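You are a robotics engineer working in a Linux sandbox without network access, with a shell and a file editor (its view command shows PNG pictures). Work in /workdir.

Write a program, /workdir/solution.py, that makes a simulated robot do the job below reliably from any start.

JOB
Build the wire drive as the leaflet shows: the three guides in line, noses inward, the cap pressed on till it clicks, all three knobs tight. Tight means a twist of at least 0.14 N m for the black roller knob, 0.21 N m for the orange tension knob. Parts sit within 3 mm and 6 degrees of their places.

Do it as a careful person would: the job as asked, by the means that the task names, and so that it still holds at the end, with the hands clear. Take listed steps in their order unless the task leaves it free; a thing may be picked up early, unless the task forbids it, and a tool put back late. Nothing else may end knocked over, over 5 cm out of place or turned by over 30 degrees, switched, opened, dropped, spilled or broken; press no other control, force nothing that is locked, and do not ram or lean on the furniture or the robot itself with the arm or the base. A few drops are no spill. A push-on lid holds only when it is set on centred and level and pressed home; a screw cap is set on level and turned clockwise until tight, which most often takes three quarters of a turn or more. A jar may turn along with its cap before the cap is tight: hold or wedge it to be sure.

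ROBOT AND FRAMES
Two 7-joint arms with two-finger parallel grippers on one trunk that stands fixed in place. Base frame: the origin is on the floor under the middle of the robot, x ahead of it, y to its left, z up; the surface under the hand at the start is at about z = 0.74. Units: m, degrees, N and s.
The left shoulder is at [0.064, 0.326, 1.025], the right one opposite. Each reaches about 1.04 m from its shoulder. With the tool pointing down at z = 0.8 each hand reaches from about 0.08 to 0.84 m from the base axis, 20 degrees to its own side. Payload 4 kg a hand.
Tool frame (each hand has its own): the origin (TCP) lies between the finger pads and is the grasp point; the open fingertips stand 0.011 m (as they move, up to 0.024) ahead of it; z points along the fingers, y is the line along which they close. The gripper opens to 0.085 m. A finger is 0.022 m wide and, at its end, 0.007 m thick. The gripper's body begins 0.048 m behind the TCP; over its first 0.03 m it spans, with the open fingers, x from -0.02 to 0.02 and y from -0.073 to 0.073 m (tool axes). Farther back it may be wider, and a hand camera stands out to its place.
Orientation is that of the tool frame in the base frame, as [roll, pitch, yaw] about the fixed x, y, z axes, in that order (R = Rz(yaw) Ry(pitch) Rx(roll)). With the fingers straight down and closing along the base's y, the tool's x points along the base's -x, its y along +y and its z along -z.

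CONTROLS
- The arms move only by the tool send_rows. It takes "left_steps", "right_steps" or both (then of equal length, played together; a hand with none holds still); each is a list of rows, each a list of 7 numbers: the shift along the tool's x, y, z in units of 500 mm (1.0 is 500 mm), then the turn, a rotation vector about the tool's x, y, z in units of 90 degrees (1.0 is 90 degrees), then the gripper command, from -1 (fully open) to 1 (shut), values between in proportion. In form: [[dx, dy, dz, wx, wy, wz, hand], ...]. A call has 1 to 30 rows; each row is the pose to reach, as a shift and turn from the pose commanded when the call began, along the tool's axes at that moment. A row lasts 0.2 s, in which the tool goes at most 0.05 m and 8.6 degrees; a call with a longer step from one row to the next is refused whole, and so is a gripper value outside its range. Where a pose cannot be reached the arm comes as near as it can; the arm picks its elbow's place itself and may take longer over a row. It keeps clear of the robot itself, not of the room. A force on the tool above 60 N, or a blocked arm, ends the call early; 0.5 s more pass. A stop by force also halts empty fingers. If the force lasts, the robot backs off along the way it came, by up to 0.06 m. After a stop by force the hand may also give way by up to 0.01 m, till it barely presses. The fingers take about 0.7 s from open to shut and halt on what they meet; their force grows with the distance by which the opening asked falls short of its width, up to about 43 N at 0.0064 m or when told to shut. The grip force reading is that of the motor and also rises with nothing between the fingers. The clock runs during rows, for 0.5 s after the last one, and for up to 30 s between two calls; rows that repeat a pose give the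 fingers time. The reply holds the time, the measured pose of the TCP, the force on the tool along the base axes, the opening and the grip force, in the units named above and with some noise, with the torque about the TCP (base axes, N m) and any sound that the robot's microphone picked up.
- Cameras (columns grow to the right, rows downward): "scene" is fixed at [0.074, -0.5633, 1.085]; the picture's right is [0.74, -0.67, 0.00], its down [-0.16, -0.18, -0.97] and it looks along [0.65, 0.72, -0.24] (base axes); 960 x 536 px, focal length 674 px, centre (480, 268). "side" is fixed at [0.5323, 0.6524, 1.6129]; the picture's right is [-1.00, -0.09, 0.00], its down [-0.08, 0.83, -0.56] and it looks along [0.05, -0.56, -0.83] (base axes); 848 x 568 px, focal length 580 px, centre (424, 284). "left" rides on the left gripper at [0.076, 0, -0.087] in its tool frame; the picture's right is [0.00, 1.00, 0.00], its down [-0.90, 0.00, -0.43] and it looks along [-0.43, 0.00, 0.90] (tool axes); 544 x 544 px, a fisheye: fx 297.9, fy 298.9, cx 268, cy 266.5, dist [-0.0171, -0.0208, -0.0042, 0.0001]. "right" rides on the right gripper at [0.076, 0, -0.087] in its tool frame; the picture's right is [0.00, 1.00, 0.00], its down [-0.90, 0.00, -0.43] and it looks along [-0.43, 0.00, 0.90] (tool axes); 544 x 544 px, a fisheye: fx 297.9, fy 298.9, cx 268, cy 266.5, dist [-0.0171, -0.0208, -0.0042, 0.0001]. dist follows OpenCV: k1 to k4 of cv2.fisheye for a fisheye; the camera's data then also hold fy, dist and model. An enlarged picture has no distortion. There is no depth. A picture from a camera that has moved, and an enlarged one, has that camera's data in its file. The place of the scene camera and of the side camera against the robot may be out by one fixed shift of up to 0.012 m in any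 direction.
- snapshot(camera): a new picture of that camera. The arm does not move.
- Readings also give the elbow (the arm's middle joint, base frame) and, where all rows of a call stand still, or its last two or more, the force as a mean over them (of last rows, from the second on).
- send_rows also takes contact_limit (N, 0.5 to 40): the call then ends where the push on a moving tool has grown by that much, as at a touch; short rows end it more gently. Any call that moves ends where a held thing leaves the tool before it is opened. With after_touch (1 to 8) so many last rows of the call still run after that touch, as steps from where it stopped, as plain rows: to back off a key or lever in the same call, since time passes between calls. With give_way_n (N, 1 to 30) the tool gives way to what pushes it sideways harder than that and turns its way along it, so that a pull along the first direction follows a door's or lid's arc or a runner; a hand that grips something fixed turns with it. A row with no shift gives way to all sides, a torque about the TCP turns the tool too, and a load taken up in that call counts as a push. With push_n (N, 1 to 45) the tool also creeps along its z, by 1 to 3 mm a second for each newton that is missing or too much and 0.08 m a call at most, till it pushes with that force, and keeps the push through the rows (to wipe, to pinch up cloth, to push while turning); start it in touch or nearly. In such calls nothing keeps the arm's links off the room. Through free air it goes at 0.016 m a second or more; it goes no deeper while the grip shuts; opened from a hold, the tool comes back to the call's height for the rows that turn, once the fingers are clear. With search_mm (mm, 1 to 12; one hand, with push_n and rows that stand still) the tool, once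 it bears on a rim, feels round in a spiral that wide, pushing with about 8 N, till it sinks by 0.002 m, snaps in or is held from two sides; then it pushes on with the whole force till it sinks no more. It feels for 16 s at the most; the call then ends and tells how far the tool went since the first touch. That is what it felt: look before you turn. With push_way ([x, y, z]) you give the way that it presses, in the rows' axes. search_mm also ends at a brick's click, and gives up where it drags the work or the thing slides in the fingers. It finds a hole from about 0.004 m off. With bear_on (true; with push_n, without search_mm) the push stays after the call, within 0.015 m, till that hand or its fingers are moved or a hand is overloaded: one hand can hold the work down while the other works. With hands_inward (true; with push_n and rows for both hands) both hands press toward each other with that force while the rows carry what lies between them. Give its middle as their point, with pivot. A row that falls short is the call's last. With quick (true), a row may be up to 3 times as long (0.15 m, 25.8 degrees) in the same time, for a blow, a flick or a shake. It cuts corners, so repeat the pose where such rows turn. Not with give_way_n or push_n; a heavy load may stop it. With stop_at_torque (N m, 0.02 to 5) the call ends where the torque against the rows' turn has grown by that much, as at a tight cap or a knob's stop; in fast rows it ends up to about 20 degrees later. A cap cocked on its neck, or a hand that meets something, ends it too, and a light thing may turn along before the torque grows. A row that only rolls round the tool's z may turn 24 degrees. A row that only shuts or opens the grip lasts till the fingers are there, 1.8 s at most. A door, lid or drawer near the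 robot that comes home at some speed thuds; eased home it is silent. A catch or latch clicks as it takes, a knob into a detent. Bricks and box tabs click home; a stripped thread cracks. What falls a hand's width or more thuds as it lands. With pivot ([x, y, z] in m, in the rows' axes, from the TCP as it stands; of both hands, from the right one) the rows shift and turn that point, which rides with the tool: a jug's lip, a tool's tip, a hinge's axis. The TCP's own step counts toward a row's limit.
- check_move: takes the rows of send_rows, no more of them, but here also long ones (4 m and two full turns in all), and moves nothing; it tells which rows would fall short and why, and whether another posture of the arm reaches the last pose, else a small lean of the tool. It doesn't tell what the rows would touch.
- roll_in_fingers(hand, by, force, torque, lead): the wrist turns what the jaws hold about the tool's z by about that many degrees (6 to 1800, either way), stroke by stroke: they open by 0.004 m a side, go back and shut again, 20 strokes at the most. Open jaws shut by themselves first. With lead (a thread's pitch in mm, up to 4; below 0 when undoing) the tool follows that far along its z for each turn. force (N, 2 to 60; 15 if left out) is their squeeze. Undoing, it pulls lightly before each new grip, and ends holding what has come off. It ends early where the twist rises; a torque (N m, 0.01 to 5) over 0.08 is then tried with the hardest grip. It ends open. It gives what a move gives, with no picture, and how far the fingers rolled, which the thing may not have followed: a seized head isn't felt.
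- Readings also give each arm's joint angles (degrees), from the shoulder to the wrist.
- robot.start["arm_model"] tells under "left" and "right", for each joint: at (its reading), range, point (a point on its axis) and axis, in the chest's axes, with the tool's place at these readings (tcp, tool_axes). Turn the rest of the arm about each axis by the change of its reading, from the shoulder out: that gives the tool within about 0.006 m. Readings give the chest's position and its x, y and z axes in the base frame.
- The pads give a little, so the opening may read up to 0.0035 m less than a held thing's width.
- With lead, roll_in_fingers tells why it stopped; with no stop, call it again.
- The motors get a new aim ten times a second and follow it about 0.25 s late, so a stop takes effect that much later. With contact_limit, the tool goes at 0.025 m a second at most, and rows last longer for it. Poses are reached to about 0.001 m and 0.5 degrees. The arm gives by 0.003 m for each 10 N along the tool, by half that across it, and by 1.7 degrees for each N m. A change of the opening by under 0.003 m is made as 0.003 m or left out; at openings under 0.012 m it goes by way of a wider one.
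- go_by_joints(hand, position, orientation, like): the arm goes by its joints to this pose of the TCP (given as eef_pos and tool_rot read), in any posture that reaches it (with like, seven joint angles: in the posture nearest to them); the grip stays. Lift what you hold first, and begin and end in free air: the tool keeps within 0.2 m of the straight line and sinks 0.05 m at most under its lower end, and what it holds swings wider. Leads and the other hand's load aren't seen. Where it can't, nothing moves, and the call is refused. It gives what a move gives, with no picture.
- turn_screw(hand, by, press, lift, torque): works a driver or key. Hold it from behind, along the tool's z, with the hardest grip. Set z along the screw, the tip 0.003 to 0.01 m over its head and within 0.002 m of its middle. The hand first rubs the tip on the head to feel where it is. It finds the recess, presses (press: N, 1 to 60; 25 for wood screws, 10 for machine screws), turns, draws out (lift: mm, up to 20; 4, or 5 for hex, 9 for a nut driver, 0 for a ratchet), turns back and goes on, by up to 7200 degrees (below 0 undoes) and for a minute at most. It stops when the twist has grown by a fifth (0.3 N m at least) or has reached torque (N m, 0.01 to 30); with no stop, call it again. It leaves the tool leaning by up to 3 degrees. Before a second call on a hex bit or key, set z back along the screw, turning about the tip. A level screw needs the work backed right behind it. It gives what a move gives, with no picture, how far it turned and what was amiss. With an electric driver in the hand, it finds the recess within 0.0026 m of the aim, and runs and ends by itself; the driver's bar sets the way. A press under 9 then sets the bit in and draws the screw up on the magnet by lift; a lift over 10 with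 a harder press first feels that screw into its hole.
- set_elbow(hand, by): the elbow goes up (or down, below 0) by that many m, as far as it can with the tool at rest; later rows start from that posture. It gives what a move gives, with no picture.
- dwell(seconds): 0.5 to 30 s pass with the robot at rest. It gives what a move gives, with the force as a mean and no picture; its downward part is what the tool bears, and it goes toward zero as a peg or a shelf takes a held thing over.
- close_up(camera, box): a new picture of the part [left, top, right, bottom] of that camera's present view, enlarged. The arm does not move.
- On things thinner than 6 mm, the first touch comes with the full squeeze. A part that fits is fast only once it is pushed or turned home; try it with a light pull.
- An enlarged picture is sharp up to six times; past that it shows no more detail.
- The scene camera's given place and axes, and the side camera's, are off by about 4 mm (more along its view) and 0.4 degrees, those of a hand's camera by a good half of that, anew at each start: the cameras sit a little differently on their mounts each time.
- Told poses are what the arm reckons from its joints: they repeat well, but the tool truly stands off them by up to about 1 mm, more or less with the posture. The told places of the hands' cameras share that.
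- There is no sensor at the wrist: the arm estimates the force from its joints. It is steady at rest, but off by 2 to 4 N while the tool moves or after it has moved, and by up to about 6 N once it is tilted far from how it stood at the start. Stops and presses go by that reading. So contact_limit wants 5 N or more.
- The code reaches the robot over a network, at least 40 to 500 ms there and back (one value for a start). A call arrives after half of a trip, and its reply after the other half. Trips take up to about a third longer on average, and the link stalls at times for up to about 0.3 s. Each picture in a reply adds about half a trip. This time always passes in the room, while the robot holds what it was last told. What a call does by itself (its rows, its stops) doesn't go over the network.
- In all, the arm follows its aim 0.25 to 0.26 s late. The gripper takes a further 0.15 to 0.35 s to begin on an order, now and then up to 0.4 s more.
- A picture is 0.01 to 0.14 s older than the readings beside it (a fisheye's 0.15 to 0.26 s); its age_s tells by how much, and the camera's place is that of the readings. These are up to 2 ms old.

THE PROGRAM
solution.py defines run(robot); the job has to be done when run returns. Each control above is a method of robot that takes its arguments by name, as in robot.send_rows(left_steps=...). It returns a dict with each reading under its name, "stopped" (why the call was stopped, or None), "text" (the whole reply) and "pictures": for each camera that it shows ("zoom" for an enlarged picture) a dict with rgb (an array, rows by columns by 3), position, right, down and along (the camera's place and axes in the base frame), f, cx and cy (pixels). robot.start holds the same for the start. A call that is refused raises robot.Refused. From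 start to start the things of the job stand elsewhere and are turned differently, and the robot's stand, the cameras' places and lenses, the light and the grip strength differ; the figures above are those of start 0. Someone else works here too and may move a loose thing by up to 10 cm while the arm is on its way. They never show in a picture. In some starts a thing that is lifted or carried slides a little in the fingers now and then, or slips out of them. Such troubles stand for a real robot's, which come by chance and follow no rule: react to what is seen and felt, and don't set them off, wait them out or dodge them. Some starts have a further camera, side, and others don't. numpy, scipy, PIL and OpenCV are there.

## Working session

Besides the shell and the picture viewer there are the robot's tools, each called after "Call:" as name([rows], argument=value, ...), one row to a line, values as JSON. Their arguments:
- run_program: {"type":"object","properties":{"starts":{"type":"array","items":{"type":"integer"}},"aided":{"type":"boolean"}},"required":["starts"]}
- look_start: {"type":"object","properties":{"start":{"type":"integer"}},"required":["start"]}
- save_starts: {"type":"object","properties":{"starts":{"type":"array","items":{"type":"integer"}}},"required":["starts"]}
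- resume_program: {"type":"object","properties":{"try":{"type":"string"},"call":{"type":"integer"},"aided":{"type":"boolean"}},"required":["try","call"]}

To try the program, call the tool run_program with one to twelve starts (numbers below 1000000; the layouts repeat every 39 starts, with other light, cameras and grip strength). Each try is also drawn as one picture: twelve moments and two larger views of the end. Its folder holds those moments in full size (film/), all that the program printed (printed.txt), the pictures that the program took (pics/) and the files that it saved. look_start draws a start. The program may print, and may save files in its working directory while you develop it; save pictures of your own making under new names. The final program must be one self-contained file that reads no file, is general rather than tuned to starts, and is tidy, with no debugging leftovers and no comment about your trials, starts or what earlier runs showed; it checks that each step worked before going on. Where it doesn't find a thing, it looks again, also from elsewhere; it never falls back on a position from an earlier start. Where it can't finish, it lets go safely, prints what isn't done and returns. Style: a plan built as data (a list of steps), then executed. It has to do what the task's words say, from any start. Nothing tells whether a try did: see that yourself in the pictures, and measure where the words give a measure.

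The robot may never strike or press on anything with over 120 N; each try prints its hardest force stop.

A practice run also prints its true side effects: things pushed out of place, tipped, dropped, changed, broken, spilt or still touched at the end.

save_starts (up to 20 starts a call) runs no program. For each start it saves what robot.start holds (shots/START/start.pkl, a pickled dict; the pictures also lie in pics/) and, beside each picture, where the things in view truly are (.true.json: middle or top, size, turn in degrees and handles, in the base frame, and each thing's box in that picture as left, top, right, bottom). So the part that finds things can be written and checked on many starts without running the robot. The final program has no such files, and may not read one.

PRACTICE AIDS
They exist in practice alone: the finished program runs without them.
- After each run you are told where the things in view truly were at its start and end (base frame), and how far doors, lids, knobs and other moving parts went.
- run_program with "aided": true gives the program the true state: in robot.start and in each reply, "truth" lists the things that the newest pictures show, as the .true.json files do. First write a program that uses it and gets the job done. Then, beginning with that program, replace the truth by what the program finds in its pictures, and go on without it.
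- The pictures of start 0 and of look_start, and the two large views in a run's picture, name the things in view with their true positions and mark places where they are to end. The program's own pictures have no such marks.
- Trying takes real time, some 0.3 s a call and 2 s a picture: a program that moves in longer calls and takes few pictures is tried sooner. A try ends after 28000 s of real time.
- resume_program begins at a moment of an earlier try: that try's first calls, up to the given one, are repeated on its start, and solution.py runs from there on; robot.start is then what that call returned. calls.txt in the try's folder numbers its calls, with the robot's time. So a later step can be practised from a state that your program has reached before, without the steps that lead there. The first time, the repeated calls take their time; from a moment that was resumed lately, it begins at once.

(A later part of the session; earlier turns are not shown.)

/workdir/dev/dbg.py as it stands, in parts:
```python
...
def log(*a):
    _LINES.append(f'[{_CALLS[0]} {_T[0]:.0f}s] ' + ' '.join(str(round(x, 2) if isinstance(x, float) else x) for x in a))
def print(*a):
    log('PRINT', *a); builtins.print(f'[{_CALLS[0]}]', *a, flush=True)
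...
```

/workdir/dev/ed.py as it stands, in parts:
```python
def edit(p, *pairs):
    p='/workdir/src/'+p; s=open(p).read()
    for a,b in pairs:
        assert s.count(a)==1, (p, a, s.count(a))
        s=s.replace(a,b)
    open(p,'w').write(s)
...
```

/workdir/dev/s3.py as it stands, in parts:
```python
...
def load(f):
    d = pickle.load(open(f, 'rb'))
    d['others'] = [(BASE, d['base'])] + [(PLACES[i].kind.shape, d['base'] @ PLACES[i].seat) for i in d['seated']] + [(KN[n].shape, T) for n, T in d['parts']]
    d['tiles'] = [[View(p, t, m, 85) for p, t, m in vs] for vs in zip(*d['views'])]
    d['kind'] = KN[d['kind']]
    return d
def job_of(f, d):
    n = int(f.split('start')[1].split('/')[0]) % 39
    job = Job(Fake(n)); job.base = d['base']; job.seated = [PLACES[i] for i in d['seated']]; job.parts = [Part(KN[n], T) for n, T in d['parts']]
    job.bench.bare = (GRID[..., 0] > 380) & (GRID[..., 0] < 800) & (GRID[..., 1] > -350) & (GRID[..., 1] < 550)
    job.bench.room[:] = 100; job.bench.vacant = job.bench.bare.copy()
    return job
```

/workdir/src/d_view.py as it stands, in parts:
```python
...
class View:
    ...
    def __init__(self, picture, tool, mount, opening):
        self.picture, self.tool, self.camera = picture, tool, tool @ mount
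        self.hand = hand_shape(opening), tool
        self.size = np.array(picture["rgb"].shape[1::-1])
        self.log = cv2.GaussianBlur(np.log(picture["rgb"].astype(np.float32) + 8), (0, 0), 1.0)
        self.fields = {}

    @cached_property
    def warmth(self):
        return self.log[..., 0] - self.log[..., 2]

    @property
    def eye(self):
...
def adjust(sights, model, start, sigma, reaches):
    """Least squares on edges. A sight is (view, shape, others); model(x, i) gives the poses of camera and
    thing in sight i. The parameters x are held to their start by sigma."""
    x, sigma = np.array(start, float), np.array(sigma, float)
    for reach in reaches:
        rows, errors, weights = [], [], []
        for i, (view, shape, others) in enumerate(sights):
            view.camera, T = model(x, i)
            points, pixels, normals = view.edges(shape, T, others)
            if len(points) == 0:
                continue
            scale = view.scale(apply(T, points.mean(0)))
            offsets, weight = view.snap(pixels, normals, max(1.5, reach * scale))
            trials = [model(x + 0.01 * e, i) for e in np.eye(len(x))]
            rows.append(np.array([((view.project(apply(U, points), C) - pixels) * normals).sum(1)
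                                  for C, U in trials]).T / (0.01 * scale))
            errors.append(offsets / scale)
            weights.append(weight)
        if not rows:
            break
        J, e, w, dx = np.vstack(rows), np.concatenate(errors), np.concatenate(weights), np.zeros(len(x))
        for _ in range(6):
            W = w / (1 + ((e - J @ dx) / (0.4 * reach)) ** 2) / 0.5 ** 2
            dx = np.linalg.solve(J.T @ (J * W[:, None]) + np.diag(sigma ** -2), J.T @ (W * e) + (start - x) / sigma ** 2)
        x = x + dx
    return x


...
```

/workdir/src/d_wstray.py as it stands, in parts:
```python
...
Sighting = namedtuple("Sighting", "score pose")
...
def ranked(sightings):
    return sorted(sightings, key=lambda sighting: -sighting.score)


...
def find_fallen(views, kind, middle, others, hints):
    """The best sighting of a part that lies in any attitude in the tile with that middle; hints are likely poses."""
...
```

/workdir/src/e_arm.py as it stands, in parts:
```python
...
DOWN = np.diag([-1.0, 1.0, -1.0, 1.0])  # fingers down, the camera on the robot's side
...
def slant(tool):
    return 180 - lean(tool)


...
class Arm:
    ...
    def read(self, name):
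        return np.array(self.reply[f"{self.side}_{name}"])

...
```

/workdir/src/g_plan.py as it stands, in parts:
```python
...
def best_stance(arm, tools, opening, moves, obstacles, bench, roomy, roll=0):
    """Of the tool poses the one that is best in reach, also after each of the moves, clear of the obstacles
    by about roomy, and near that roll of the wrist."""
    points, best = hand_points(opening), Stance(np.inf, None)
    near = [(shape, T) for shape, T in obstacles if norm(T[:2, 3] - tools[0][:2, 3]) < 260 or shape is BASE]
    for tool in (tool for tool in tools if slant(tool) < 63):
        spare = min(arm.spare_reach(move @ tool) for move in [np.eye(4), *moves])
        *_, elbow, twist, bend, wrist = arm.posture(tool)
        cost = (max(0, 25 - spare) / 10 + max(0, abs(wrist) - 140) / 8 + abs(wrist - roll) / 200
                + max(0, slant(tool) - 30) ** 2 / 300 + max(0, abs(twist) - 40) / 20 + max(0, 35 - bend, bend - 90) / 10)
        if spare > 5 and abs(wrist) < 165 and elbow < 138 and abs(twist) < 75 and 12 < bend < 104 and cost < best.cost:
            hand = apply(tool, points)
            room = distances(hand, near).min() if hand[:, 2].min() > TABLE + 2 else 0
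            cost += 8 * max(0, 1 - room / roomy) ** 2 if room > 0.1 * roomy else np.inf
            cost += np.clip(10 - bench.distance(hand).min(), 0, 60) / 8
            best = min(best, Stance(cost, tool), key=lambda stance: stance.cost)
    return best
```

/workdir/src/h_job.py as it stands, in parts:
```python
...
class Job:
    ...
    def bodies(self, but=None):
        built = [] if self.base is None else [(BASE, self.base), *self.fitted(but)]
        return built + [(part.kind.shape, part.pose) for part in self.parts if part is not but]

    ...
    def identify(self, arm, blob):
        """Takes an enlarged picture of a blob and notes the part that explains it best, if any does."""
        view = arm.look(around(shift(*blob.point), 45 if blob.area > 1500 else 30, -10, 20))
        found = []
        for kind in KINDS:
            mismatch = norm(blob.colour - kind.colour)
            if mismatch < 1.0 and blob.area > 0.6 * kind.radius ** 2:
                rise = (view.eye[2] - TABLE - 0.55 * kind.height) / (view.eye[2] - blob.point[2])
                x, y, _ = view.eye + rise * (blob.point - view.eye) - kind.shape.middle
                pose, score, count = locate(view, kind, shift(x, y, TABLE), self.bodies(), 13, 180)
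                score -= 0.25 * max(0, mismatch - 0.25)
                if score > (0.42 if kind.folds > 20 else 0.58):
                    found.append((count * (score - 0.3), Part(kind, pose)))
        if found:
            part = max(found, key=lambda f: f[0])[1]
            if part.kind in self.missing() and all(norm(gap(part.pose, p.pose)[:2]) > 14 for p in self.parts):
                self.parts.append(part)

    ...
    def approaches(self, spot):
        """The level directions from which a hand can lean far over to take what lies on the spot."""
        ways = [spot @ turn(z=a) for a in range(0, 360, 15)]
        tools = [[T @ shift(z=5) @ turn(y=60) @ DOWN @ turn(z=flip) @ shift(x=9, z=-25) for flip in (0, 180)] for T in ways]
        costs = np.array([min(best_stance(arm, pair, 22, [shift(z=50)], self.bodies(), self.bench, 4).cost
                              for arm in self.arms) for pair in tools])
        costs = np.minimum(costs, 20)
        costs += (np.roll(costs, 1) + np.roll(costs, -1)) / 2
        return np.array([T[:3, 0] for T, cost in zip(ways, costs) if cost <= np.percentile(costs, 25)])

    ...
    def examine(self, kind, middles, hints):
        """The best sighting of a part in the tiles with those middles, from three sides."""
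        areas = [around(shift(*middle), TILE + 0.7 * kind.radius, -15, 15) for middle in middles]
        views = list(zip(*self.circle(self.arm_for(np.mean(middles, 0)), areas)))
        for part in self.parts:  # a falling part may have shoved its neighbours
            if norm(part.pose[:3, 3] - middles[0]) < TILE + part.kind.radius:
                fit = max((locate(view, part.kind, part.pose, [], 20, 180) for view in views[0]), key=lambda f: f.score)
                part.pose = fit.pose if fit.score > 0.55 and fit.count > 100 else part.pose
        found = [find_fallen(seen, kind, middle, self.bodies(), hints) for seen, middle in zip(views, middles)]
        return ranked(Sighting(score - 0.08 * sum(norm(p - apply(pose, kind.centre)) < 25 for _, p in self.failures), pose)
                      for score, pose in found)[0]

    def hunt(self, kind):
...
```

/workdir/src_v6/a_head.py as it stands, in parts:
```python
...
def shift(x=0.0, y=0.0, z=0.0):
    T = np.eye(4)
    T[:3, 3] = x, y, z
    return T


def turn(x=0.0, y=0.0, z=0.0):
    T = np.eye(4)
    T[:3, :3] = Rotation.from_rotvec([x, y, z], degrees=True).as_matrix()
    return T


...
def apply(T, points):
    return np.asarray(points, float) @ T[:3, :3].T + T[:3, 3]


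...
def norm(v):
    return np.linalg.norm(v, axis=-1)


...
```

```bash
cd /workdir; dmesg 2>/dev/null | tail -5; cat dev/s3.py; cat dev/s4.py; cat dev/dbg.py; cat dev/inject.py; cat dev/judge.py; cat build.sh
```

```text
exec(open('/workdir/dev/lib.py').read())
cv2.setNumThreads(1)
KN = {k.name: k for k in KINDS}
def load(f):
    d = pickle.load(open(f, 'rb'))
    d['others'] = [(BASE, d['base'])] + [(PLACES[i].kind.shape, d['base'] @ PLACES[i].seat) for i in d['seated']] + [(KN[n].shape, T) for n, T in d['parts']]
    d['tiles'] = [[View(p, t, m, 85) for p, t, m in vs] for vs in zip(*d['views'])]
    d['kind'] = KN[d['kind']]
    return d
def job_of(f, d):
    n = int(f.split('start')[1].split('/')[0]) % 39
    job = Job(Fake(n)); job.base = d['base']; job.seated = [PLACES[i] for i in d['seated']]; job.parts = [Part(KN[n], T) for n, T in d['parts']]
    job.bench.bare = (GRID[..., 0] > 380) & (GRID[..., 0] < 800) & (GRID[..., 1] > -350) & (GRID[..., 1] < 550)
    job.bench.room[:] = 100; job.bench.vacant = job.bench.bare.copy()
    return job
exec(open('/workdir/dev/s3.py').read())
def one(f):
    d = load(f); kind = d['kind']
    if not d['true'] or len(d['true'][0]) != 3: return None
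    c = np.array(d['true'][0][1], float); tilt = d['true'][0][2]
    ms = np.array(d['middles']); i = int(np.argmin(norm(ms[:, :2] - c[:2])))
    if norm(ms[i] - c) > 45 or tilt in (0, 1, 180) and kind is not BRIDGE: return None
    job = job_of(f, d); note = ''
    for part in job.parts:
        if norm(part.pose[:3, 3] - ms[0]) < TILE + part.kind.radius:
            fit = max((locate(view, part.kind, part.pose, [], 20, 180) for view in d['tiles'][0]), key=lambda f: f.score)
            note += f' [{part.kind.name[-11:]} {fit.score:.2f} {fit.count} {np.round(gap(part.pose, fit.pose)[:2])}]'
            part.pose = fit.pose if fit.score > 0.55 and fit.count > 100 else part.pose
    t = time.time()
    s = find_fallen(d['tiles'][i], kind, ms[i], job.bodies(), d['hints'])
    return f"{f[18:-4]:18s} {kind.name[-13:]:14s} {'B' if c[2]>800 else 'T'} {s.score:.2f} tilt {lean(s.pose):.0f}/{tilt} err {np.round(apply(s.pose, kind.centre) - c)} {time.time() - t:.0f}s" + note
if __name__ == '__main__':
    from multiprocessing import Pool
    fs = sorted(f for p in sys.argv[1:] for f in glob.glob(f'/workdir/runs/{p}/ex_*.pkl'))
    for r in Pool(2).imap(one, fs):
        if r: print(r, flush=True)


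# ---- development hooks
import pickle, time, json, os, builtins
np.set_printoptions(precision=2, suppress=True, linewidth=200)
_N = [0]; _CALLS = [0]; _T = [0]; _TRUTH = [None]; _LINES = []; _JOB = [None]; _VIEWS = []
def log(*a):
    _LINES.append(f'[{_CALLS[0]} {_T[0]:.0f}s] ' + ' '.join(str(round(x, 2) if isinstance(x, float) else x) for x in a))
def print(*a):
    log('PRINT', *a); builtins.print(f'[{_CALLS[0]}]', *a, flush=True)
def _draw(v, items, tag):
    im = np.ascontiguousarray((255 * (v.picture['rgb'] / 255.) ** 0.7).astype(np.uint8))
    for shape, T, others in items:
        for u in v.edges(shape, T, others)[1]:
            cv2.circle(im, tuple(np.round(u * 16).astype(int)), 12, (255, 0, 255), -1, cv2.LINE_AA, 4)
    name = f"v{_CALLS[0]:04d}_{tag}"
    cv2.imwrite(name + '.jpg', im[..., ::-1], [cv2.IMWRITE_JPEG_QUALITY, 80])
    return name
import sys
def _who(n=2):
    return sys._getframe(n).f_code.co_name
_locate = locate
_ID = []
def locate(view, kind, guess, others, spread, swing):
    r = _locate(view, kind, guess, others, spread, swing)
    who = _who()
    if who == 'identify':
        _ID.append((view, kind, r, others))
    else:
        log(' ', who, kind.name, float(r[1]), r[2], gap(guess, r[0]), 'depth', float(_X[0][6]), _draw(view, [(kind.shape, r[0], others)], who))
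    return r
_locate_base = locate_base
def locate_base(view, guess, others, spread, swing):
    r = _locate_base(view, guess, others, spread, swing)
    log('  base', _who(), float(r[1]), gap(guess, r[0]), _draw(view, [(BASE, r[0], others)], 'base') if r[1] < 0.55 or not swing else '')
    return r
_adjust = adjust
_X = [None]
def adjust(*a):
    _X[0] = _adjust(*a); return _X[0]
_refine = refine
def refine(view, shape, T, sigma, others, *a, **k):
    r = _refine(view, shape, T, sigma, others, *a, **k)
    if _who(3) == 'check_hold':
        job = _JOB[0]
        log('  hold-fit', gap(inv(job.load.held), inv(view.tool) @ r.pose), 'depth', float(_X[0][6]), float(r.score), job.load.arm.opening, _draw(view, [(shape, r.pose, others)], 'hold'), _true_in_hand(view))
    return r
def _true_in_hand(view):
    job = _JOB[0]
    for t in _TRUTH[0] or []:
        if t['name'] == job.load.kind.name and norm(np.array(t['centre']) * 1000 - view.tool[:3, 3]) < 45:
            return 'true', apply(inv(view.tool), np.array(t['centre']) * 1000), t['tilt']
    return ''
def _wrap(cls, name, after=None, before=None):
    f = getattr(cls, name)
    def g(self, *a, **k):
        if before: before(self, *a, **k)
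        r = f(self, *a, **k)
        if after: after(self, r, *a, **k)
        return r
    g.__name__ = name
    setattr(cls, name, g)
def _ident(self, r, arm, blob):
    best = sorted(_ID, key=lambda x: -x[2][2] * (x[2][1] - 0.3))
    new = len(self.parts) > _N[0]
    log('  identify', blob.point[:2], blob.area, blob.colour, 'NEW ' + self.parts[-1].kind.name if new else 'none', [(x[1].name[-12:], round(float(x[2][1]), 2), x[2][2]) for x in best[:2]],
        _draw(best[0][0], [(best[0][1].shape, best[0][2][0], best[0][3])], 'id') if best and not new else '')
    _ID.clear()
_wrap(Job, 'identify', _ident, lambda self, *a: _N.__setitem__(0, len(self.parts)))
_wrap(Job, 'scan', lambda self, r, *a: log('SCAN', a, len(self.parts), self.complete()))
_wrap(Job, 'calibrate', lambda self, r, arm: log('CAL', arm.side, gap(arm.told_mount, arm.mount)))
_wrap(Job, 'take', lambda self, r, p, rt: log('  gripped', rt.arm.opening, rt.arm.read('finger_force'), gap(rt.hold.tool, self.load.held), _true_in_hand(rt.arm)) if False else log('  gripped', rt.arm.opening, rt.arm.read('finger_force'), gap(rt.hold.tool, self.load.held), _true_in_hand(type('V', (), dict(tool=rt.arm.tool)))),
      lambda self, p, rt: log('TAKE', p.kind.name, p.pose[:2, 3], float(rt.cost), rt.arm.side, rt.hold.tilt, rt.hold.grip, 'rolls', float(rt.arm.wrist_roll(rt.take)), float(rt.arm.wrist_roll(rt.put))))
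_wrap(Job, 'set_down', before=lambda self, t: log('SET DOWN', t[:3, 3]))
_wrap(Job, 'reach_for', lambda self, r, *a: log('REACH', a[0].kind.name, r[0].arm.side, r[0].hold.tilt, float(r[0].cost)))
_wrap(Job, 'stroke', lambda self, r, *a: log('  stroke', float(a[3]), float(a[4]), (r or '')[:20]))
_wrap(Job, 'sight_knob', lambda self, r, arm, place: log('  knob', gap(self.base @ place.seat, r)))
_wrap(Job, 'holds_fast', lambda self, r, *a: log('  holds_fast', r))
_wrap(Job, 'leeway', lambda self, r, *a: log('  leeway', r))
_wrap(Job, 'free_hand', before=lambda self: log('FREE HAND', self.active.tool[:3, 3], self.active.opening, self.load and self.load.kind.name))
_KNOWN = {}
def _true_of(kind):
    job = _JOB[0]
    placed = [apply(T, s.middle) for s, T in job.bodies() if s is kind.shape]
    seen = [(when, [int(v) for v in c], t) for (n, _), (c, t, when) in _KNOWN.items() if n == kind.name and all(norm(c - p) > 14 for p in placed)]
    return sorted(seen)[-1:]
_find_fallen = find_fallen
def find_fallen(views, kind, middle, others, hints):
    t = time.process_time()
    r = _find_fallen(views, kind, middle, others, hints)
    if r.score > 0:
        ims = []
        for v in views:
            im = np.ascontiguousarray((255 * (v.picture['rgb'] / 255.) ** 0.7).astype(np.uint8))
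            for u in v.edges(kind.plain, r.pose, others)[1]:
                cv2.circle(im, tuple(np.round(u * 16).astype(int)), 12, (255, 0, 255), -1, cv2.LINE_AA, 4)
            ims.append(cv2.resize(im, (480, 480)))
        name = f"f{_CALLS[0]:04d}_{int(middle[0])}_{int(middle[1])}"
        cv2.imwrite(name + '.jpg', np.hstack(ims)[..., ::-1], [cv2.IMWRITE_JPEG_QUALITY, 80])
        log('  fallen?', kind.name, middle, float(r.score), 'lean', float(lean(r.pose)), apply(r.pose, kind.centre), name, round(time.process_time() - t), 's')
    return r
def _examined(self, r, kind, middles, hints):
    log('EXAMINED', kind.name, len(middles), float(r.score), 'lean', float(lean(r.pose)), apply(r.pose, kind.centre), 'TRUE', _true_of(kind))
    pickle.dump(dict(kind=kind.name, middles=middles, hints=hints, views=[[(v.picture, v.tool, self.active.mount) for v in vs] for vs in _CIRC], true=_true_of(kind),
                     base=self.base, seated=[PLACES.index(p) for p in self.seated], parts=[(p.kind.name, p.pose) for p in self.parts]), open(f'ex_{_CALLS[0]:04d}.pkl', 'wb'))
_CIRC = []
_circle = Job.circle
def _circ(self, *a):
    _CIRC.clear()
    for vs in _circle(self, *a):
        _CIRC.append(vs); yield vs
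Job.circle = _circ
_wrap(Job, 'examine', _examined)
_wrap(Job, 'hunt', lambda self, r, kind: log('HUNTED', kind.name, float(lean(r)), apply(r, kind.centre), 'TRUE', _true_of(kind)), lambda self, kind: log('HUNT', kind.name, self.doubts))
_wrap(Job, 'rescue_route', lambda self, r, kind, pose, play, skew: log('RESCUE', kind.name, play, float(r.cost), *((r.arm.side, r.hold.grip, r.hold.tilt, 'slants', float(slant(r.take)), float(slant(r.put)), r.arm.posture(r.take), r.arm.posture(r.put), 'to lean', float(lean(r.put @ inv(r.hold.tool)))) if r.arm else ())))
_wrap(Job, 'grasp', lambda self, r, arm, hold, *a: log('  grasped', arm.opening, hold.grip.width))
_wrap(Job, 'gather', lambda self, r: None)
def _moved(self, r, goal, pace=20.0, **k):
    if k: log('  move', k, gap(goal, self.tool), self.read('contact_force'), (r or '')[:60])
_wrap(Arm, 'move', _moved)
def _called(self, r, control, **k):
    h = self.reply.get('heard')
    if h or control != 'send_rows' or 'push_n' in k or (r and 'contact_limit' not in k):
        log('  call', control, 'heard', h, r, {a: b for a, b in self.reply.items() if a in ('fingers rolled', 'strokes')}, self.tool[:3, 3], self.read('joint angles'), self.reply['text'][-200:] if 'search_mm' in k else self.read('contact_force'))
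_wrap(Arm, 'call', _called)
_wrap(Job, '__init__', lambda self, *a: _JOB.__setitem__(0, self))
_LOST = ['', 0]
class _Spy:
    def __init__(s, r): s.r = r; s.start = r.start; s.Refused = r.Refused
    def __getattr__(s, n):
        f = getattr(s.r, n)
        def g(**k):
            out = f(**k); _CALLS[0] += 1; _T[0] = out.get('time_s', _T[0])
            if 'truth' in out:
                _TRUTH[0] = out.pop('truth')
                for t in _TRUTH[0]:
                    c = np.array(t.get('centre', (0, 0, 0))) * 1000
                    for key in [key for key, v in _KNOWN.items() if key[0] == t['name'] and norm(v[0] - c) < 8]: del _KNOWN[key]
                    _KNOWN[t['name'], tuple(c)] = c, t.get('tilt'), _CALLS[0]
            if 'left the tool' in str(out.get('stopped')) and _JOB[0].load:
                _LOST[:] = [_JOB[0].load.kind.name, 2]; log('LOST', _LOST[0], _JOB[0].load.arm.tool[:3, 3], len(k.get('left_steps') or k.get('right_steps') or []), 'base', _JOB[0].base[:2, 3])
            if n == 'snapshot' and _LOST[1] > 0:
                _LOST[1] -= 1
                log('FELL', [(t['name'], np.array(t['centre']) * 1000, t['tilt']) for t in _TRUTH[0] or [] if t['name'] == _LOST[0]])
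            return out
        return g
_run = run
def run(robot):
    t = time.time()
    try:
        _run(_Spy(robot))
    finally:
        builtins.print('real', round(time.time() - t), 'cpu', round(time.process_time()))
        open('log.txt', 'w').write('\n'.join(_LINES) + '\n')


# ---- injected drops (development only)
_RNG = [None]; _DROPS = set()
_carry = Job.carry
def _carry_and_drop(self, tool):
    if _RNG[0] is None:
        _RNG[0] = np.random.default_rng(int(self.arms[0].lens['rgb'].sum()))
        _DROPS.update(int(i) for i in _RNG[0].choice(len(PLACES), N_DROPS, replace=False))
        log('WILL DROP', [PLACES[i].kind.name for i in sorted(_DROPS)])
    n = len(self.seated)
    if n in _DROPS and sys._getframe(1).f_code.co_name == 'insert':
        _DROPS.discard(n)
        arm, kind, _, held = self.load
        arm.rise(tool[2, 3] - arm.tool[2, 3])
        way = tool[:2, 3] - arm.tool[:2, 3]
        share = _RNG[0].choice([0.0, 0.0, _RNG[0].uniform(0, 0.5), _RNG[0].uniform(0, 0.8)])
        if share:
            arm.move(shift(*share * way) @ arm.tool, 35)
        log('INJECT', kind.name, float(share), arm.tool[:3, 3], 'base', self.base[:2, 3])
        arm.fingers(arm.opening + 6, wait=False)
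        Arm.follow(arm, arm.line(shift(*unit(way) * min(100, (1 - share) * norm(way))) @ arm.tool, 30))
        arm.fingers(0)
        _LOST[:] = [kind.name, 2]
        raise Trouble('injected drop')
    return _carry(self, tool)
Job.carry = _carry_and_drop
N_DROPS = 4
_print = print
def print(*a):
    log('PRINT', *a)
    if 'Stopped' in a[0] or 'built' in a[0]: builtins.print(f'[{_CALLS[0]}]', *a, flush=True)
"""Prints the notable log lines of a run."""
import sys,glob,re
for d in sorted(glob.glob(f'/workdir/runs/{sys.argv[1]}_start*'), key=lambda d:int(d.split('start')[1])):
    L=open(d+'/log.txt').read().split('\n')
    print('==',d.split('_')[-1], L[-2][:60])
    for l in L:
        if re.search(sys.argv[2] if len(sys.argv)>2 else 'PRINT|LOST|RESCUE',l) and 'is built' not in l: print('  ',l[:170])
#!/bin/bash
cd /workdir; cat src/*.py "$@" > solution.py; python3 -m py_compile solution.py
```

View /workdir/runs/023_start130/film.png

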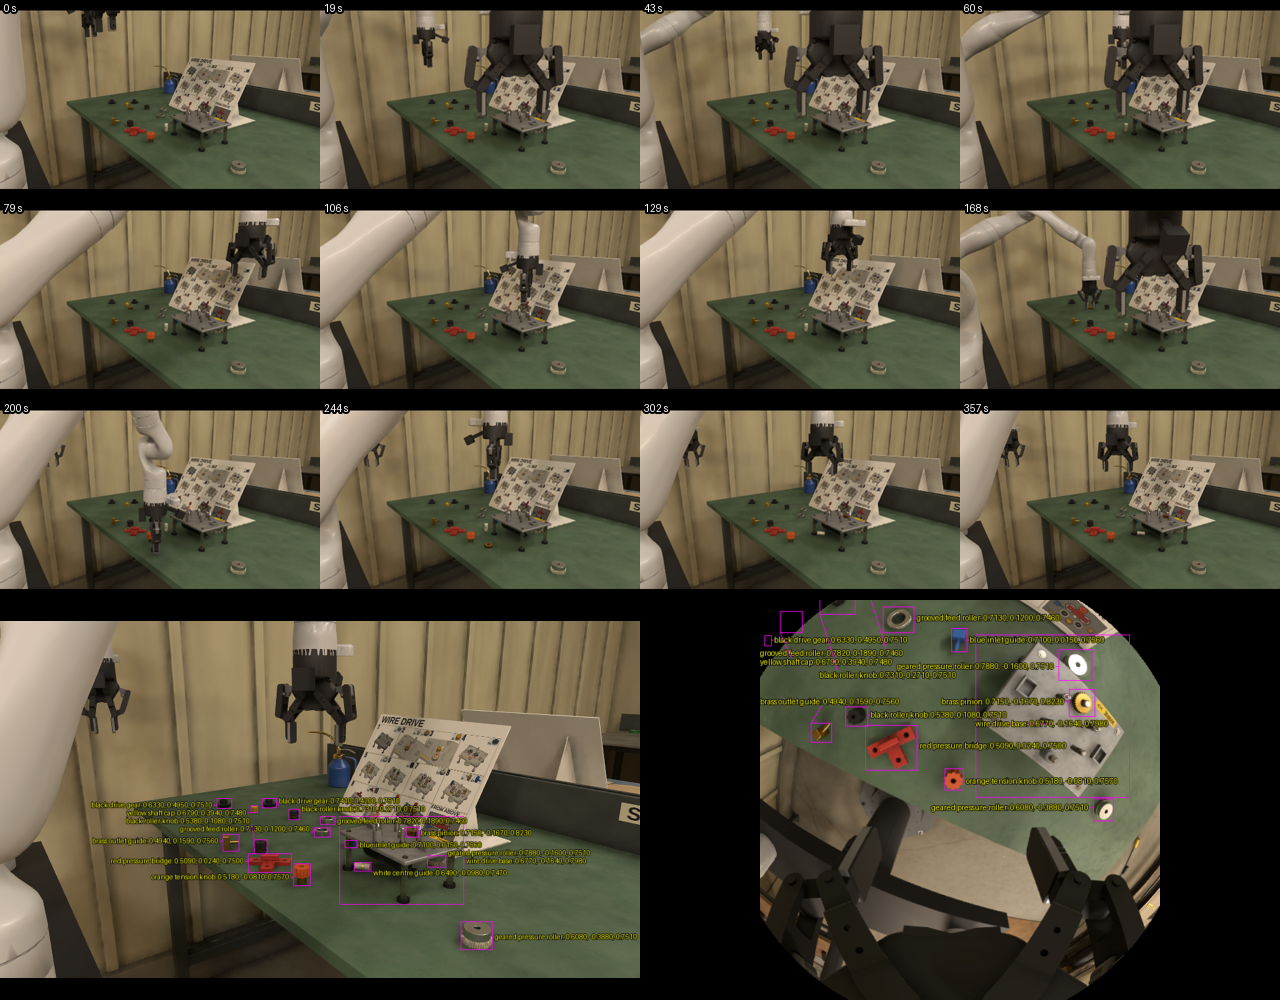

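```bash
cd /workdir; cat dev/lib.py; cat > dev/m1.py <<'E'
exec(open('/workdir/dev/s3.py').read())
import resource
def mem(): return resource.getrusage(resource.RUSAGE_SELF).ru_maxrss // 1024
f='/workdir/runs/023_start130/ex_0248.pkl'
print('before', mem())
d = load(f); print('loaded', mem(), d['tiles'][0][0].log.shape)
job = job_of(f, d)
for seen, m in zip(d['tiles'], d['middles']):
    t=time.process_time()
    s = find_fallen(seen, d['kind'], m, job.bodies(), d['hints'])
    print(np.round(m), round(s.score,2), round(time.process_time()-t,1), 's', mem(), 'MB', len(seen[0].fields))
E
OMP_NUM_THREADS=1 python3 dev/m1.py
```

```text
import glob, pickle, sys, time, json
exec(''.join(open(f).read() for f in sorted(glob.glob('/workdir/src/*.py'))))
np.set_printoptions(precision=2, suppress=True, linewidth=200)
class Fake:
    def __init__(s, n): s.start = pickle.load(open(f'/workdir/shots/{n}/start.pkl', 'rb'))
TRUTH = pickle.load(open('/workdir/truth0.pkl', 'rb'))
def true_pose(t):
    c = np.array(t['centre']) * 1000; R = turn(z=t['yaw'])
    if 'base' in t['name']: return shift(c[0], c[1], 818) @ R @ shift(y=-2.4)
    off = {'blue inlet guide': (-9.6, 0), 'brass outlet guide': (-9.6, 0), 'red pressure bridge': (0, -16.5)}.get(t['name'], (0, 0))
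    return shift(c[0], c[1], 740) @ R @ shift(*off)
def tile(ims, n, path, size=None):
    if size: ims = [cv2.resize(i, (size, size), interpolation=cv2.INTER_AREA) for i in ims]
    ims = list(ims)
    while len(ims) % n: ims.append(ims[0] * 0)
    cv2.imwrite(path, np.vstack([np.hstack(ims[i:i + n]) for i in range(0, len(ims), n)])[..., ::-1])
import os, re
from PIL import Image
def pic_files(run):
    calls = [l.split() for l in open(f'/workdir/runs/{run}/calls.txt')]
    nums = [int(c[0]) for c in calls if c[3] in ('snapshot', 'close_up')]
    files = sorted((f for f in os.listdir(f'/workdir/runs/{run}/pics') if f.endswith('.png') and not f.startswith('000')), key=lambda f: int(f.split('_')[0]))
    return dict(zip(nums, files))
_M = {}
def run_view(run, call, opening=30, cal=None):
    n = int(run.split('start')[1]) % 39
    if n not in _M: _M[n] = Arm(Fake(n), 'left', [])
    f = f'/workdir/runs/{run}/pics/' + pic_files(run)[call]
    p = json.load(open(f[:-4] + '.json')); p['rgb'] = np.array(Image.open(f).convert('RGB'))
    m = _M[n].told_mount
    return View(p, camera_pose(p) @ inv(m), m if cal is None else nudged(m, cal), opening)
def overlay(v, items, gamma=0.7):
    im = np.ascontiguousarray((255 * (v.picture['rgb'] / 255.) ** gamma).astype(np.uint8))
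    for shape, T, others in items:
        for u in v.edges(shape, T, others)[1]:
            cv2.circle(im, tuple(np.round(u * 16).astype(int)), 16, (255, 0, 255), -1, cv2.LINE_AA, 4)
    return im
def ray_at(v, z, px=None):
    p = v.picture; px = v.size / 2 if px is None else px
    d = v.camera[:3, :3] @ np.array([(px[0] - p['cx']) / p['f'], (px[1] - p['cy']) / p['f'], 1])
    return v.eye + d * (z - v.eye[2]) / d[2]
before 109
loaded 260 (544, 544, 3)
[ 719. -240.  848.] 0.08 14.7 s 330 MB 6
[ 671. -236.  848.] 0.18 14.7 s 379 MB 8
[ 624. -232.  848.] 0.08 14.5 s 427 MB 8
[ 723. -192.  848.] 0.21 12.9 s 465 MB 4
[ 675. -188.  848.] 0.05 14.6 s 519 MB 9
[ 628. -184.  848.] 0.15 14.5 s 562 MB 6
[ 727. -144.  848.] 0.2 13.9 s 601 MB 5
[ 679. -140.  848.] 0.18 15.4 s 655 MB 8
[ 632. -136.  848.] 0.09 14.9 s 709 MB 8
[731. -96. 848.] 0.08 15.3 s 756 MB 8
[683. -92. 848.] 0.23 14.3 s 788 MB 4
[635. -88. 848.] 0.08 15.3 s 840 MB 8
```

```bash
cd /workdir; ls; ls *.png *.jpg 2>/dev/null | head -50; awk 'length>120 {print FILENAME": "FNR": "length}' src/*.py; cat dev/ed.py; python3 -m pyflakes --version; python3 -m pycodestyle --version; python3 -m flake8 --version
```

```text
__pycache__
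build.sh
dev
g1.pkl
g1b.pkl
pics
runs
shots
solution.py
src
src_v1
src_v2
src_v3
src_v4
src_v5
src_v6
start0
truth0.pkl
src/d_view.py: 143: 121
src/g_plan.py: 52: 121
src/h_job.py: 209: 124
src/h_job.py: 434: 123
def edit(p, *pairs):
    p='/workdir/src/'+p; s=open(p).read()
    for a,b in pairs:
        assert s.count(a)==1, (p, a, s.count(a))
        s=s.replace(a,b)
    open(p,'w').write(s)
def between(p, a, b, new):
    p='/workdir/src/'+p; s=open(p).read()
    i=s.index(a); j=s.index(b, i) if b else len(s)
    open(p,'w').write(s[:i]+new+s[j:])
python3.13: No module named pyflakes
python3.13: No module named pycodestyle
python3.13: No module named flake8
```

```bash
cd /workdir; ls -t pics | head -40; ls pics | grep -i -E 'leaf|lf' ; ls dev
```

```text
t.png
t3.png
t2.png
sides.png
scenes.png
aid.py
c1.py
dbg.py
ed.py
g1.py
g1b.py
g2.py
geo.py
inject.py
judge.py
lib.py
m1.py
q.py
s1.py
s2.py
s3.py
s4.py
s5.py
s6.py
s7.py
s8.py
s9.py
short.py
st.py
t1.py
t1r.py
t2.py
t3.py
t4.py
t5.py
t6.py
t7.py
tile.py
u1.py
u2.py
x1.py
x2.py
x3.py
x4.py
x5.py
x6.py
xlib.py
```

```bash
cd /workdir; ls runs | head -12; for d in runs/001* runs/002* runs/003*; do echo $d; ls $d/pics | head -30 | tr '\n' ' '; echo; done; head -40 dev/x1.py
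```

```text
002_start0
004_start0
005_start0
006_start0
007_start0
008_start0
009_start3
010_start3
011_start3
012_start0
012_start1
012_start13
runs/001*

runs/002_start0
000_left.json 000_left.png 000_right.json 000_right.png 000_scene.json 000_scene.png 000_side.json 000_side.png 001_zoom.json 001_zoom.png 002_zoom.json 002_zoom.png 003_zoom.json 003_zoom.png 004_zoom.json 004_zoom.png 005_zoom.json 005_zoom.png 006_zoom.json 006_zoom.png 007_zoom.json 007_zoom.png 008_zoom.json 008_zoom.png 009_zoom.json 009_zoom.png 010_zoom.json 010_zoom.png 011_zoom.json 011_zoom.png 
runs/003*

def run(robot):
    A=Arm(robot,'right');B=Arm(robot,'left')
    B.go([0.4,0.45,1.05])
    r=A.go([0.80,0.05,1.0],down(0,35),hold=2);A.show();print(r['text']);print(r.keys(),r['pictures'].keys())
    r=robot.snapshot(camera='right');print(r['text'],r.keys())
    for b in [[120,60,420,360],[120,120,280,280],[260,120,420,280],[120,220,280,380],[260,220,420,380]]:
        r=robot.close_up(camera='right',box=b);print(r['text'],{k:(v if k!='rgb' else v.shape) for k,v in r['pictures']['zoom'].items()})
    r=A.go([0.62,-0.014,0.92],down(0),hold=2);A.show()
    c=robot.snapshot(camera='right')['pictures']['right']
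    zoom(robot,'right',c,[0.666,-0.014,0.82],140)
    zoom(robot,'right',c,[0.666,-0.014,0.82],70)ls: cannot access 'runs/001*/pics': No such file or directory
ls: cannot access 'runs/003*/pics': No such file or directory
```

```bash
cd /workdir; python3 - <<'E'
from PIL import Image
import glob
fs=sorted(glob.glob('runs/002_start0/pics/*_zoom.png'))
ims=[Image.open(f).convert('RGB').resize((400,400)) for f in fs[:12]]
W=Image.new('RGB',(1600,1200))
for i,m in enumerate(ims): W.paste(m,((i%4)*400,(i//4)*400))
W.save('pics/leaf.png'); print(len(fs))
E
```

```text
14
```

View /workdir/pics/leaf.png

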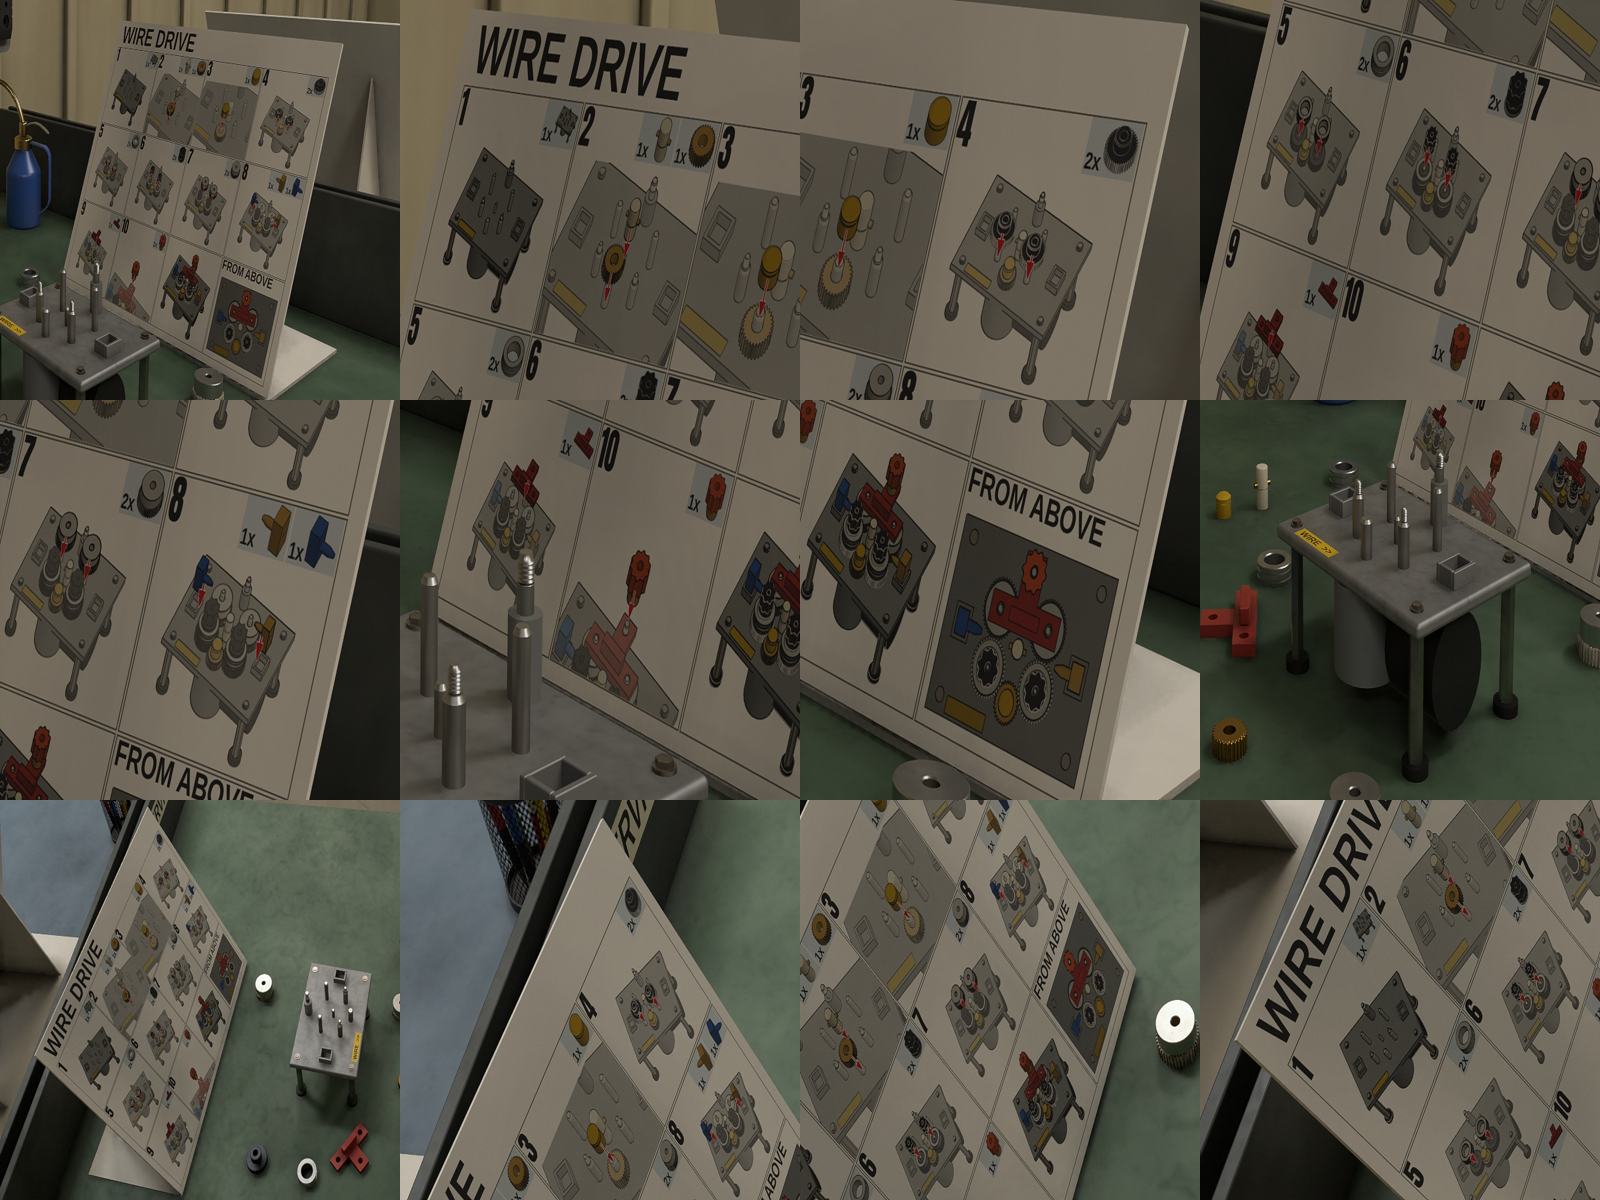

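```bash
cd /workdir; for r in 012 013 014 015 016 017 018 019 020 021 022; do n=$(ls -d runs/${r}_start* 2>/dev/null | wc -l); echo "$r starts $n lost: $(grep -c LOST runs/${r}_start*/log.txt 2>/dev/null | grep -v ':0' | sed 's/runs.//; s/.log.txt//' | tr '\n' ' ')"; done; grep -h -E 'LOST|PRINT' runs/020_start*/log.txt | cut -c1-160 | grep -v 'is built'; tail -qn1 runs/020_start*/printed.txt
```

```text
012 starts 12 lost: 
013 starts 4 lost: 
014 starts 12 lost: 014_start13:2 014_start2:2 014_start8:1 
015 starts 12 lost: 015_start13:1 015_start16:1 
016 starts 1 lost: 
017 starts 8 lost: 
018 starts 2 lost: 
019 starts 6 lost: 019_start10:2 019_start2:1 019_start8:2 
020 starts 12 lost: 020_start42:2 020_start43:1 020_start50:2 020_start51:1 
021 starts 12 lost: 021_start87:4 021_start89:1 021_start90:1 021_start92:1 
022 starts 12 lost: 022_start117:1 022_start120:1 022_start126:1 022_start128:4 
[109 214s] PRINT seat the brass pinion: it is not where it was
[108 192s] PRINT seat the brass pinion: it is not where it was
[168 290s] LOST white centre guide [709.7 311.3 915. ] 22 base [525.5  77.7]
[168 290s] PRINT seat the white centre guide: the left hand was stopped in row 4 (left hand): the held thing left the tool; the commanded pose is now the measur
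[486 1108s] LOST geared pressure roller [ 520.9 -337.2  775.8] 6 base [524.9   77.52]
[486 1108s] PRINT seat the geared pressure roller: the right hand was stopped in row 6 (right hand): the held thing left the tool; the commanded pose is now the
[110 186s] LOST brass pinion [427.9 -45.3 903.8] 8 base [647.73 -64.3 ]
[110 186s] PRINT seat the brass pinion: the left hand was stopped in row 5 (left hand): the held thing left the tool; the commanded pose is now the measured one
[118 190s] LOST brass pinion [443.   26.  766.7] 6 base [590.52  47.67]
[118 190s] PRINT seat the brass pinion: the left hand was stopped in row 5 (left hand): the held thing left the tool; the commanded pose is now the measured one
[483 1015s] LOST geared pressure roller [ 439.5 -124.9  774.5] 6 base [590.71  47.02]
[483 1015s] PRINT seat the geared pressure roller: the right hand was stopped in row 5 (right hand): the held thing left the tool; the commanded pose is now the
[468 1060s] LOST geared pressure roller [ 626.3 -138.6  775.6] 6 base [426.7  -71.57]
[468 1060s] PRINT seat the geared pressure roller: the right hand was stopped in row 6 (right hand): the held thing left the tool; the commanded pose is now the
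[485 1072s] PRINT seat the blue inlet guide: the left hand fell short on its way
[259 392s] PRINT seat the grooved feed roller: the left hand does not get to its pose
real 1202 cpu 95
real 1238 cpu 90
real 1196 cpu 74
real 1136 cpu 79
real 1087 cpu 64
real 1247 cpu 86
real 1210 cpu 106
real 1251 cpu 82
real 1075 cpu 67
real 1118 cpu 79
real 1175 cpu 88
real 1162 cpu 79
```

```bash
cd /workdir; cp -r src src_v7; python3 - <<'E'
exec(open('dev/ed.py').read())
edit('d_view.py',
("""        self.log = cv2.GaussianBlur(np.log(picture["rgb"].astype(np.float32) + 8), (0, 0), 1.0)
        self.fields = {}

""", """        self.fields = {}

    @cached_property
    def log(self):
        return cv2.GaussianBlur(np.log(self.picture["rgb"].astype(np.float32) + 8), (0, 0), 1.0)

"""),
("""            dx = np.linalg.solve(J.T @ (J * W[:, None]) + np.diag(sigma ** -2), J.T @ (W * e) + (start - x) / sigma ** 2)
""", """            stiffness = J.T @ (J * W[:, None]) + np.diag(sigma ** -2)
            dx = np.linalg.solve(stiffness, J.T @ (W * e) + (start - x) / sigma ** 2)
"""))
edit('g_plan.py',
("""                + max(0, slant(tool) - 30) ** 2 / 300 + max(0, abs(twist) - 40) / 20 + max(0, 35 - bend, bend - 90) / 10)
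""", """                + max(0, slant(tool) - 30) ** 2 / 300 + max(0, abs(twist) - 40) / 20
                + max(0, 35 - bend, bend - 90) / 10)
"""))
edit('h_job.py',
("""        tools = [[T @ shift(z=5) @ turn(y=60) @ DOWN @ turn(z=flip) @ shift(x=9, z=-25) for flip in (0, 180)] for T in ways]
        costs = np.array([min(best_stance(arm, pair, 22, [shift(z=50)], self.bodies(), self.bench, 4).cost
                              for arm in self.arms) for pair in tools])
        costs = np.minimum(costs, 20)
""", """        leaning = [shift(z=5) @ turn(y=60) @ DOWN @ turn(z=flip) @ shift(x=9, z=-25) for flip in (0, 180)]
        costs = [min(best_stance(arm, T @ leaning, 22, [shift(z=50)], self.bodies(), self.bench, 4).cost
                     for arm in self.arms) for T in ways]
        costs = np.minimum(costs, 20)
"""),
("""        found = [find_fallen(seen, kind, middle, self.bodies(), hints) for seen, middle in zip(views, middles)]
        return ranked(Sighting(score - 0.08 * sum(norm(p - apply(pose, kind.centre)) < 25 for _, p in self.failures), pose)
                      for score, pose in found)[0]
""", """        found = []
        for middle in middles:
            score, pose = find_fallen(views.pop(0), kind, middle, self.bodies(), hints)
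            misses = sum(norm(point - apply(pose, kind.centre)) < 25 for _, point in self.failures)
            found.append(Sighting(score - 0.08 * misses, pose))
        return ranked(found)[0]
"""))
s=open('dev/dbg.py').read()
s=s.replace("views=[[(v.picture, v.tool, self.active.mount) for v in vs] for vs in _CIRC]","views=_CIRC").replace("_CIRC.append(vs); yield vs","_CIRC.append([(v.picture, v.tool, self.active.mount) for v in vs]); yield vs")
s=s.replace("'cpu', round(time.process_time()))","'cpu', round(time.process_time()), 'MB', __import__('resource').getrusage(0).ru_maxrss // 1024)")
open('dev/dbg.py','w').write(s)
E
sed -i 's/for seen, m in zip(d\[.tiles.\], d\[.middles.\]):/for m in d["middles"][:5]:\n    seen = d["tiles"].pop(0)/' dev/m1.py; OMP_NUM_THREADS=1 python3 dev/m1.py; awk 'length>120 {print FILENAME": "FNR": "length}' src/*.py; rm -rf runs/01[0-9]_start*/pics; du -sh runs
```

```text
before 109
loaded 132 (544, 544, 3)
[ 719. -240.  848.] 0.08 13.8 s 217 MB 6
[ 671. -236.  848.] 0.18 14.4 s 223 MB 8
[ 624. -232.  848.] 0.08 13.8 s 223 MB 8
[ 723. -192.  848.] 0.21 12.7 s 223 MB 4
[ 675. -188.  848.] 0.05 14.7 s 227 MB 9
6.8G	runs
```

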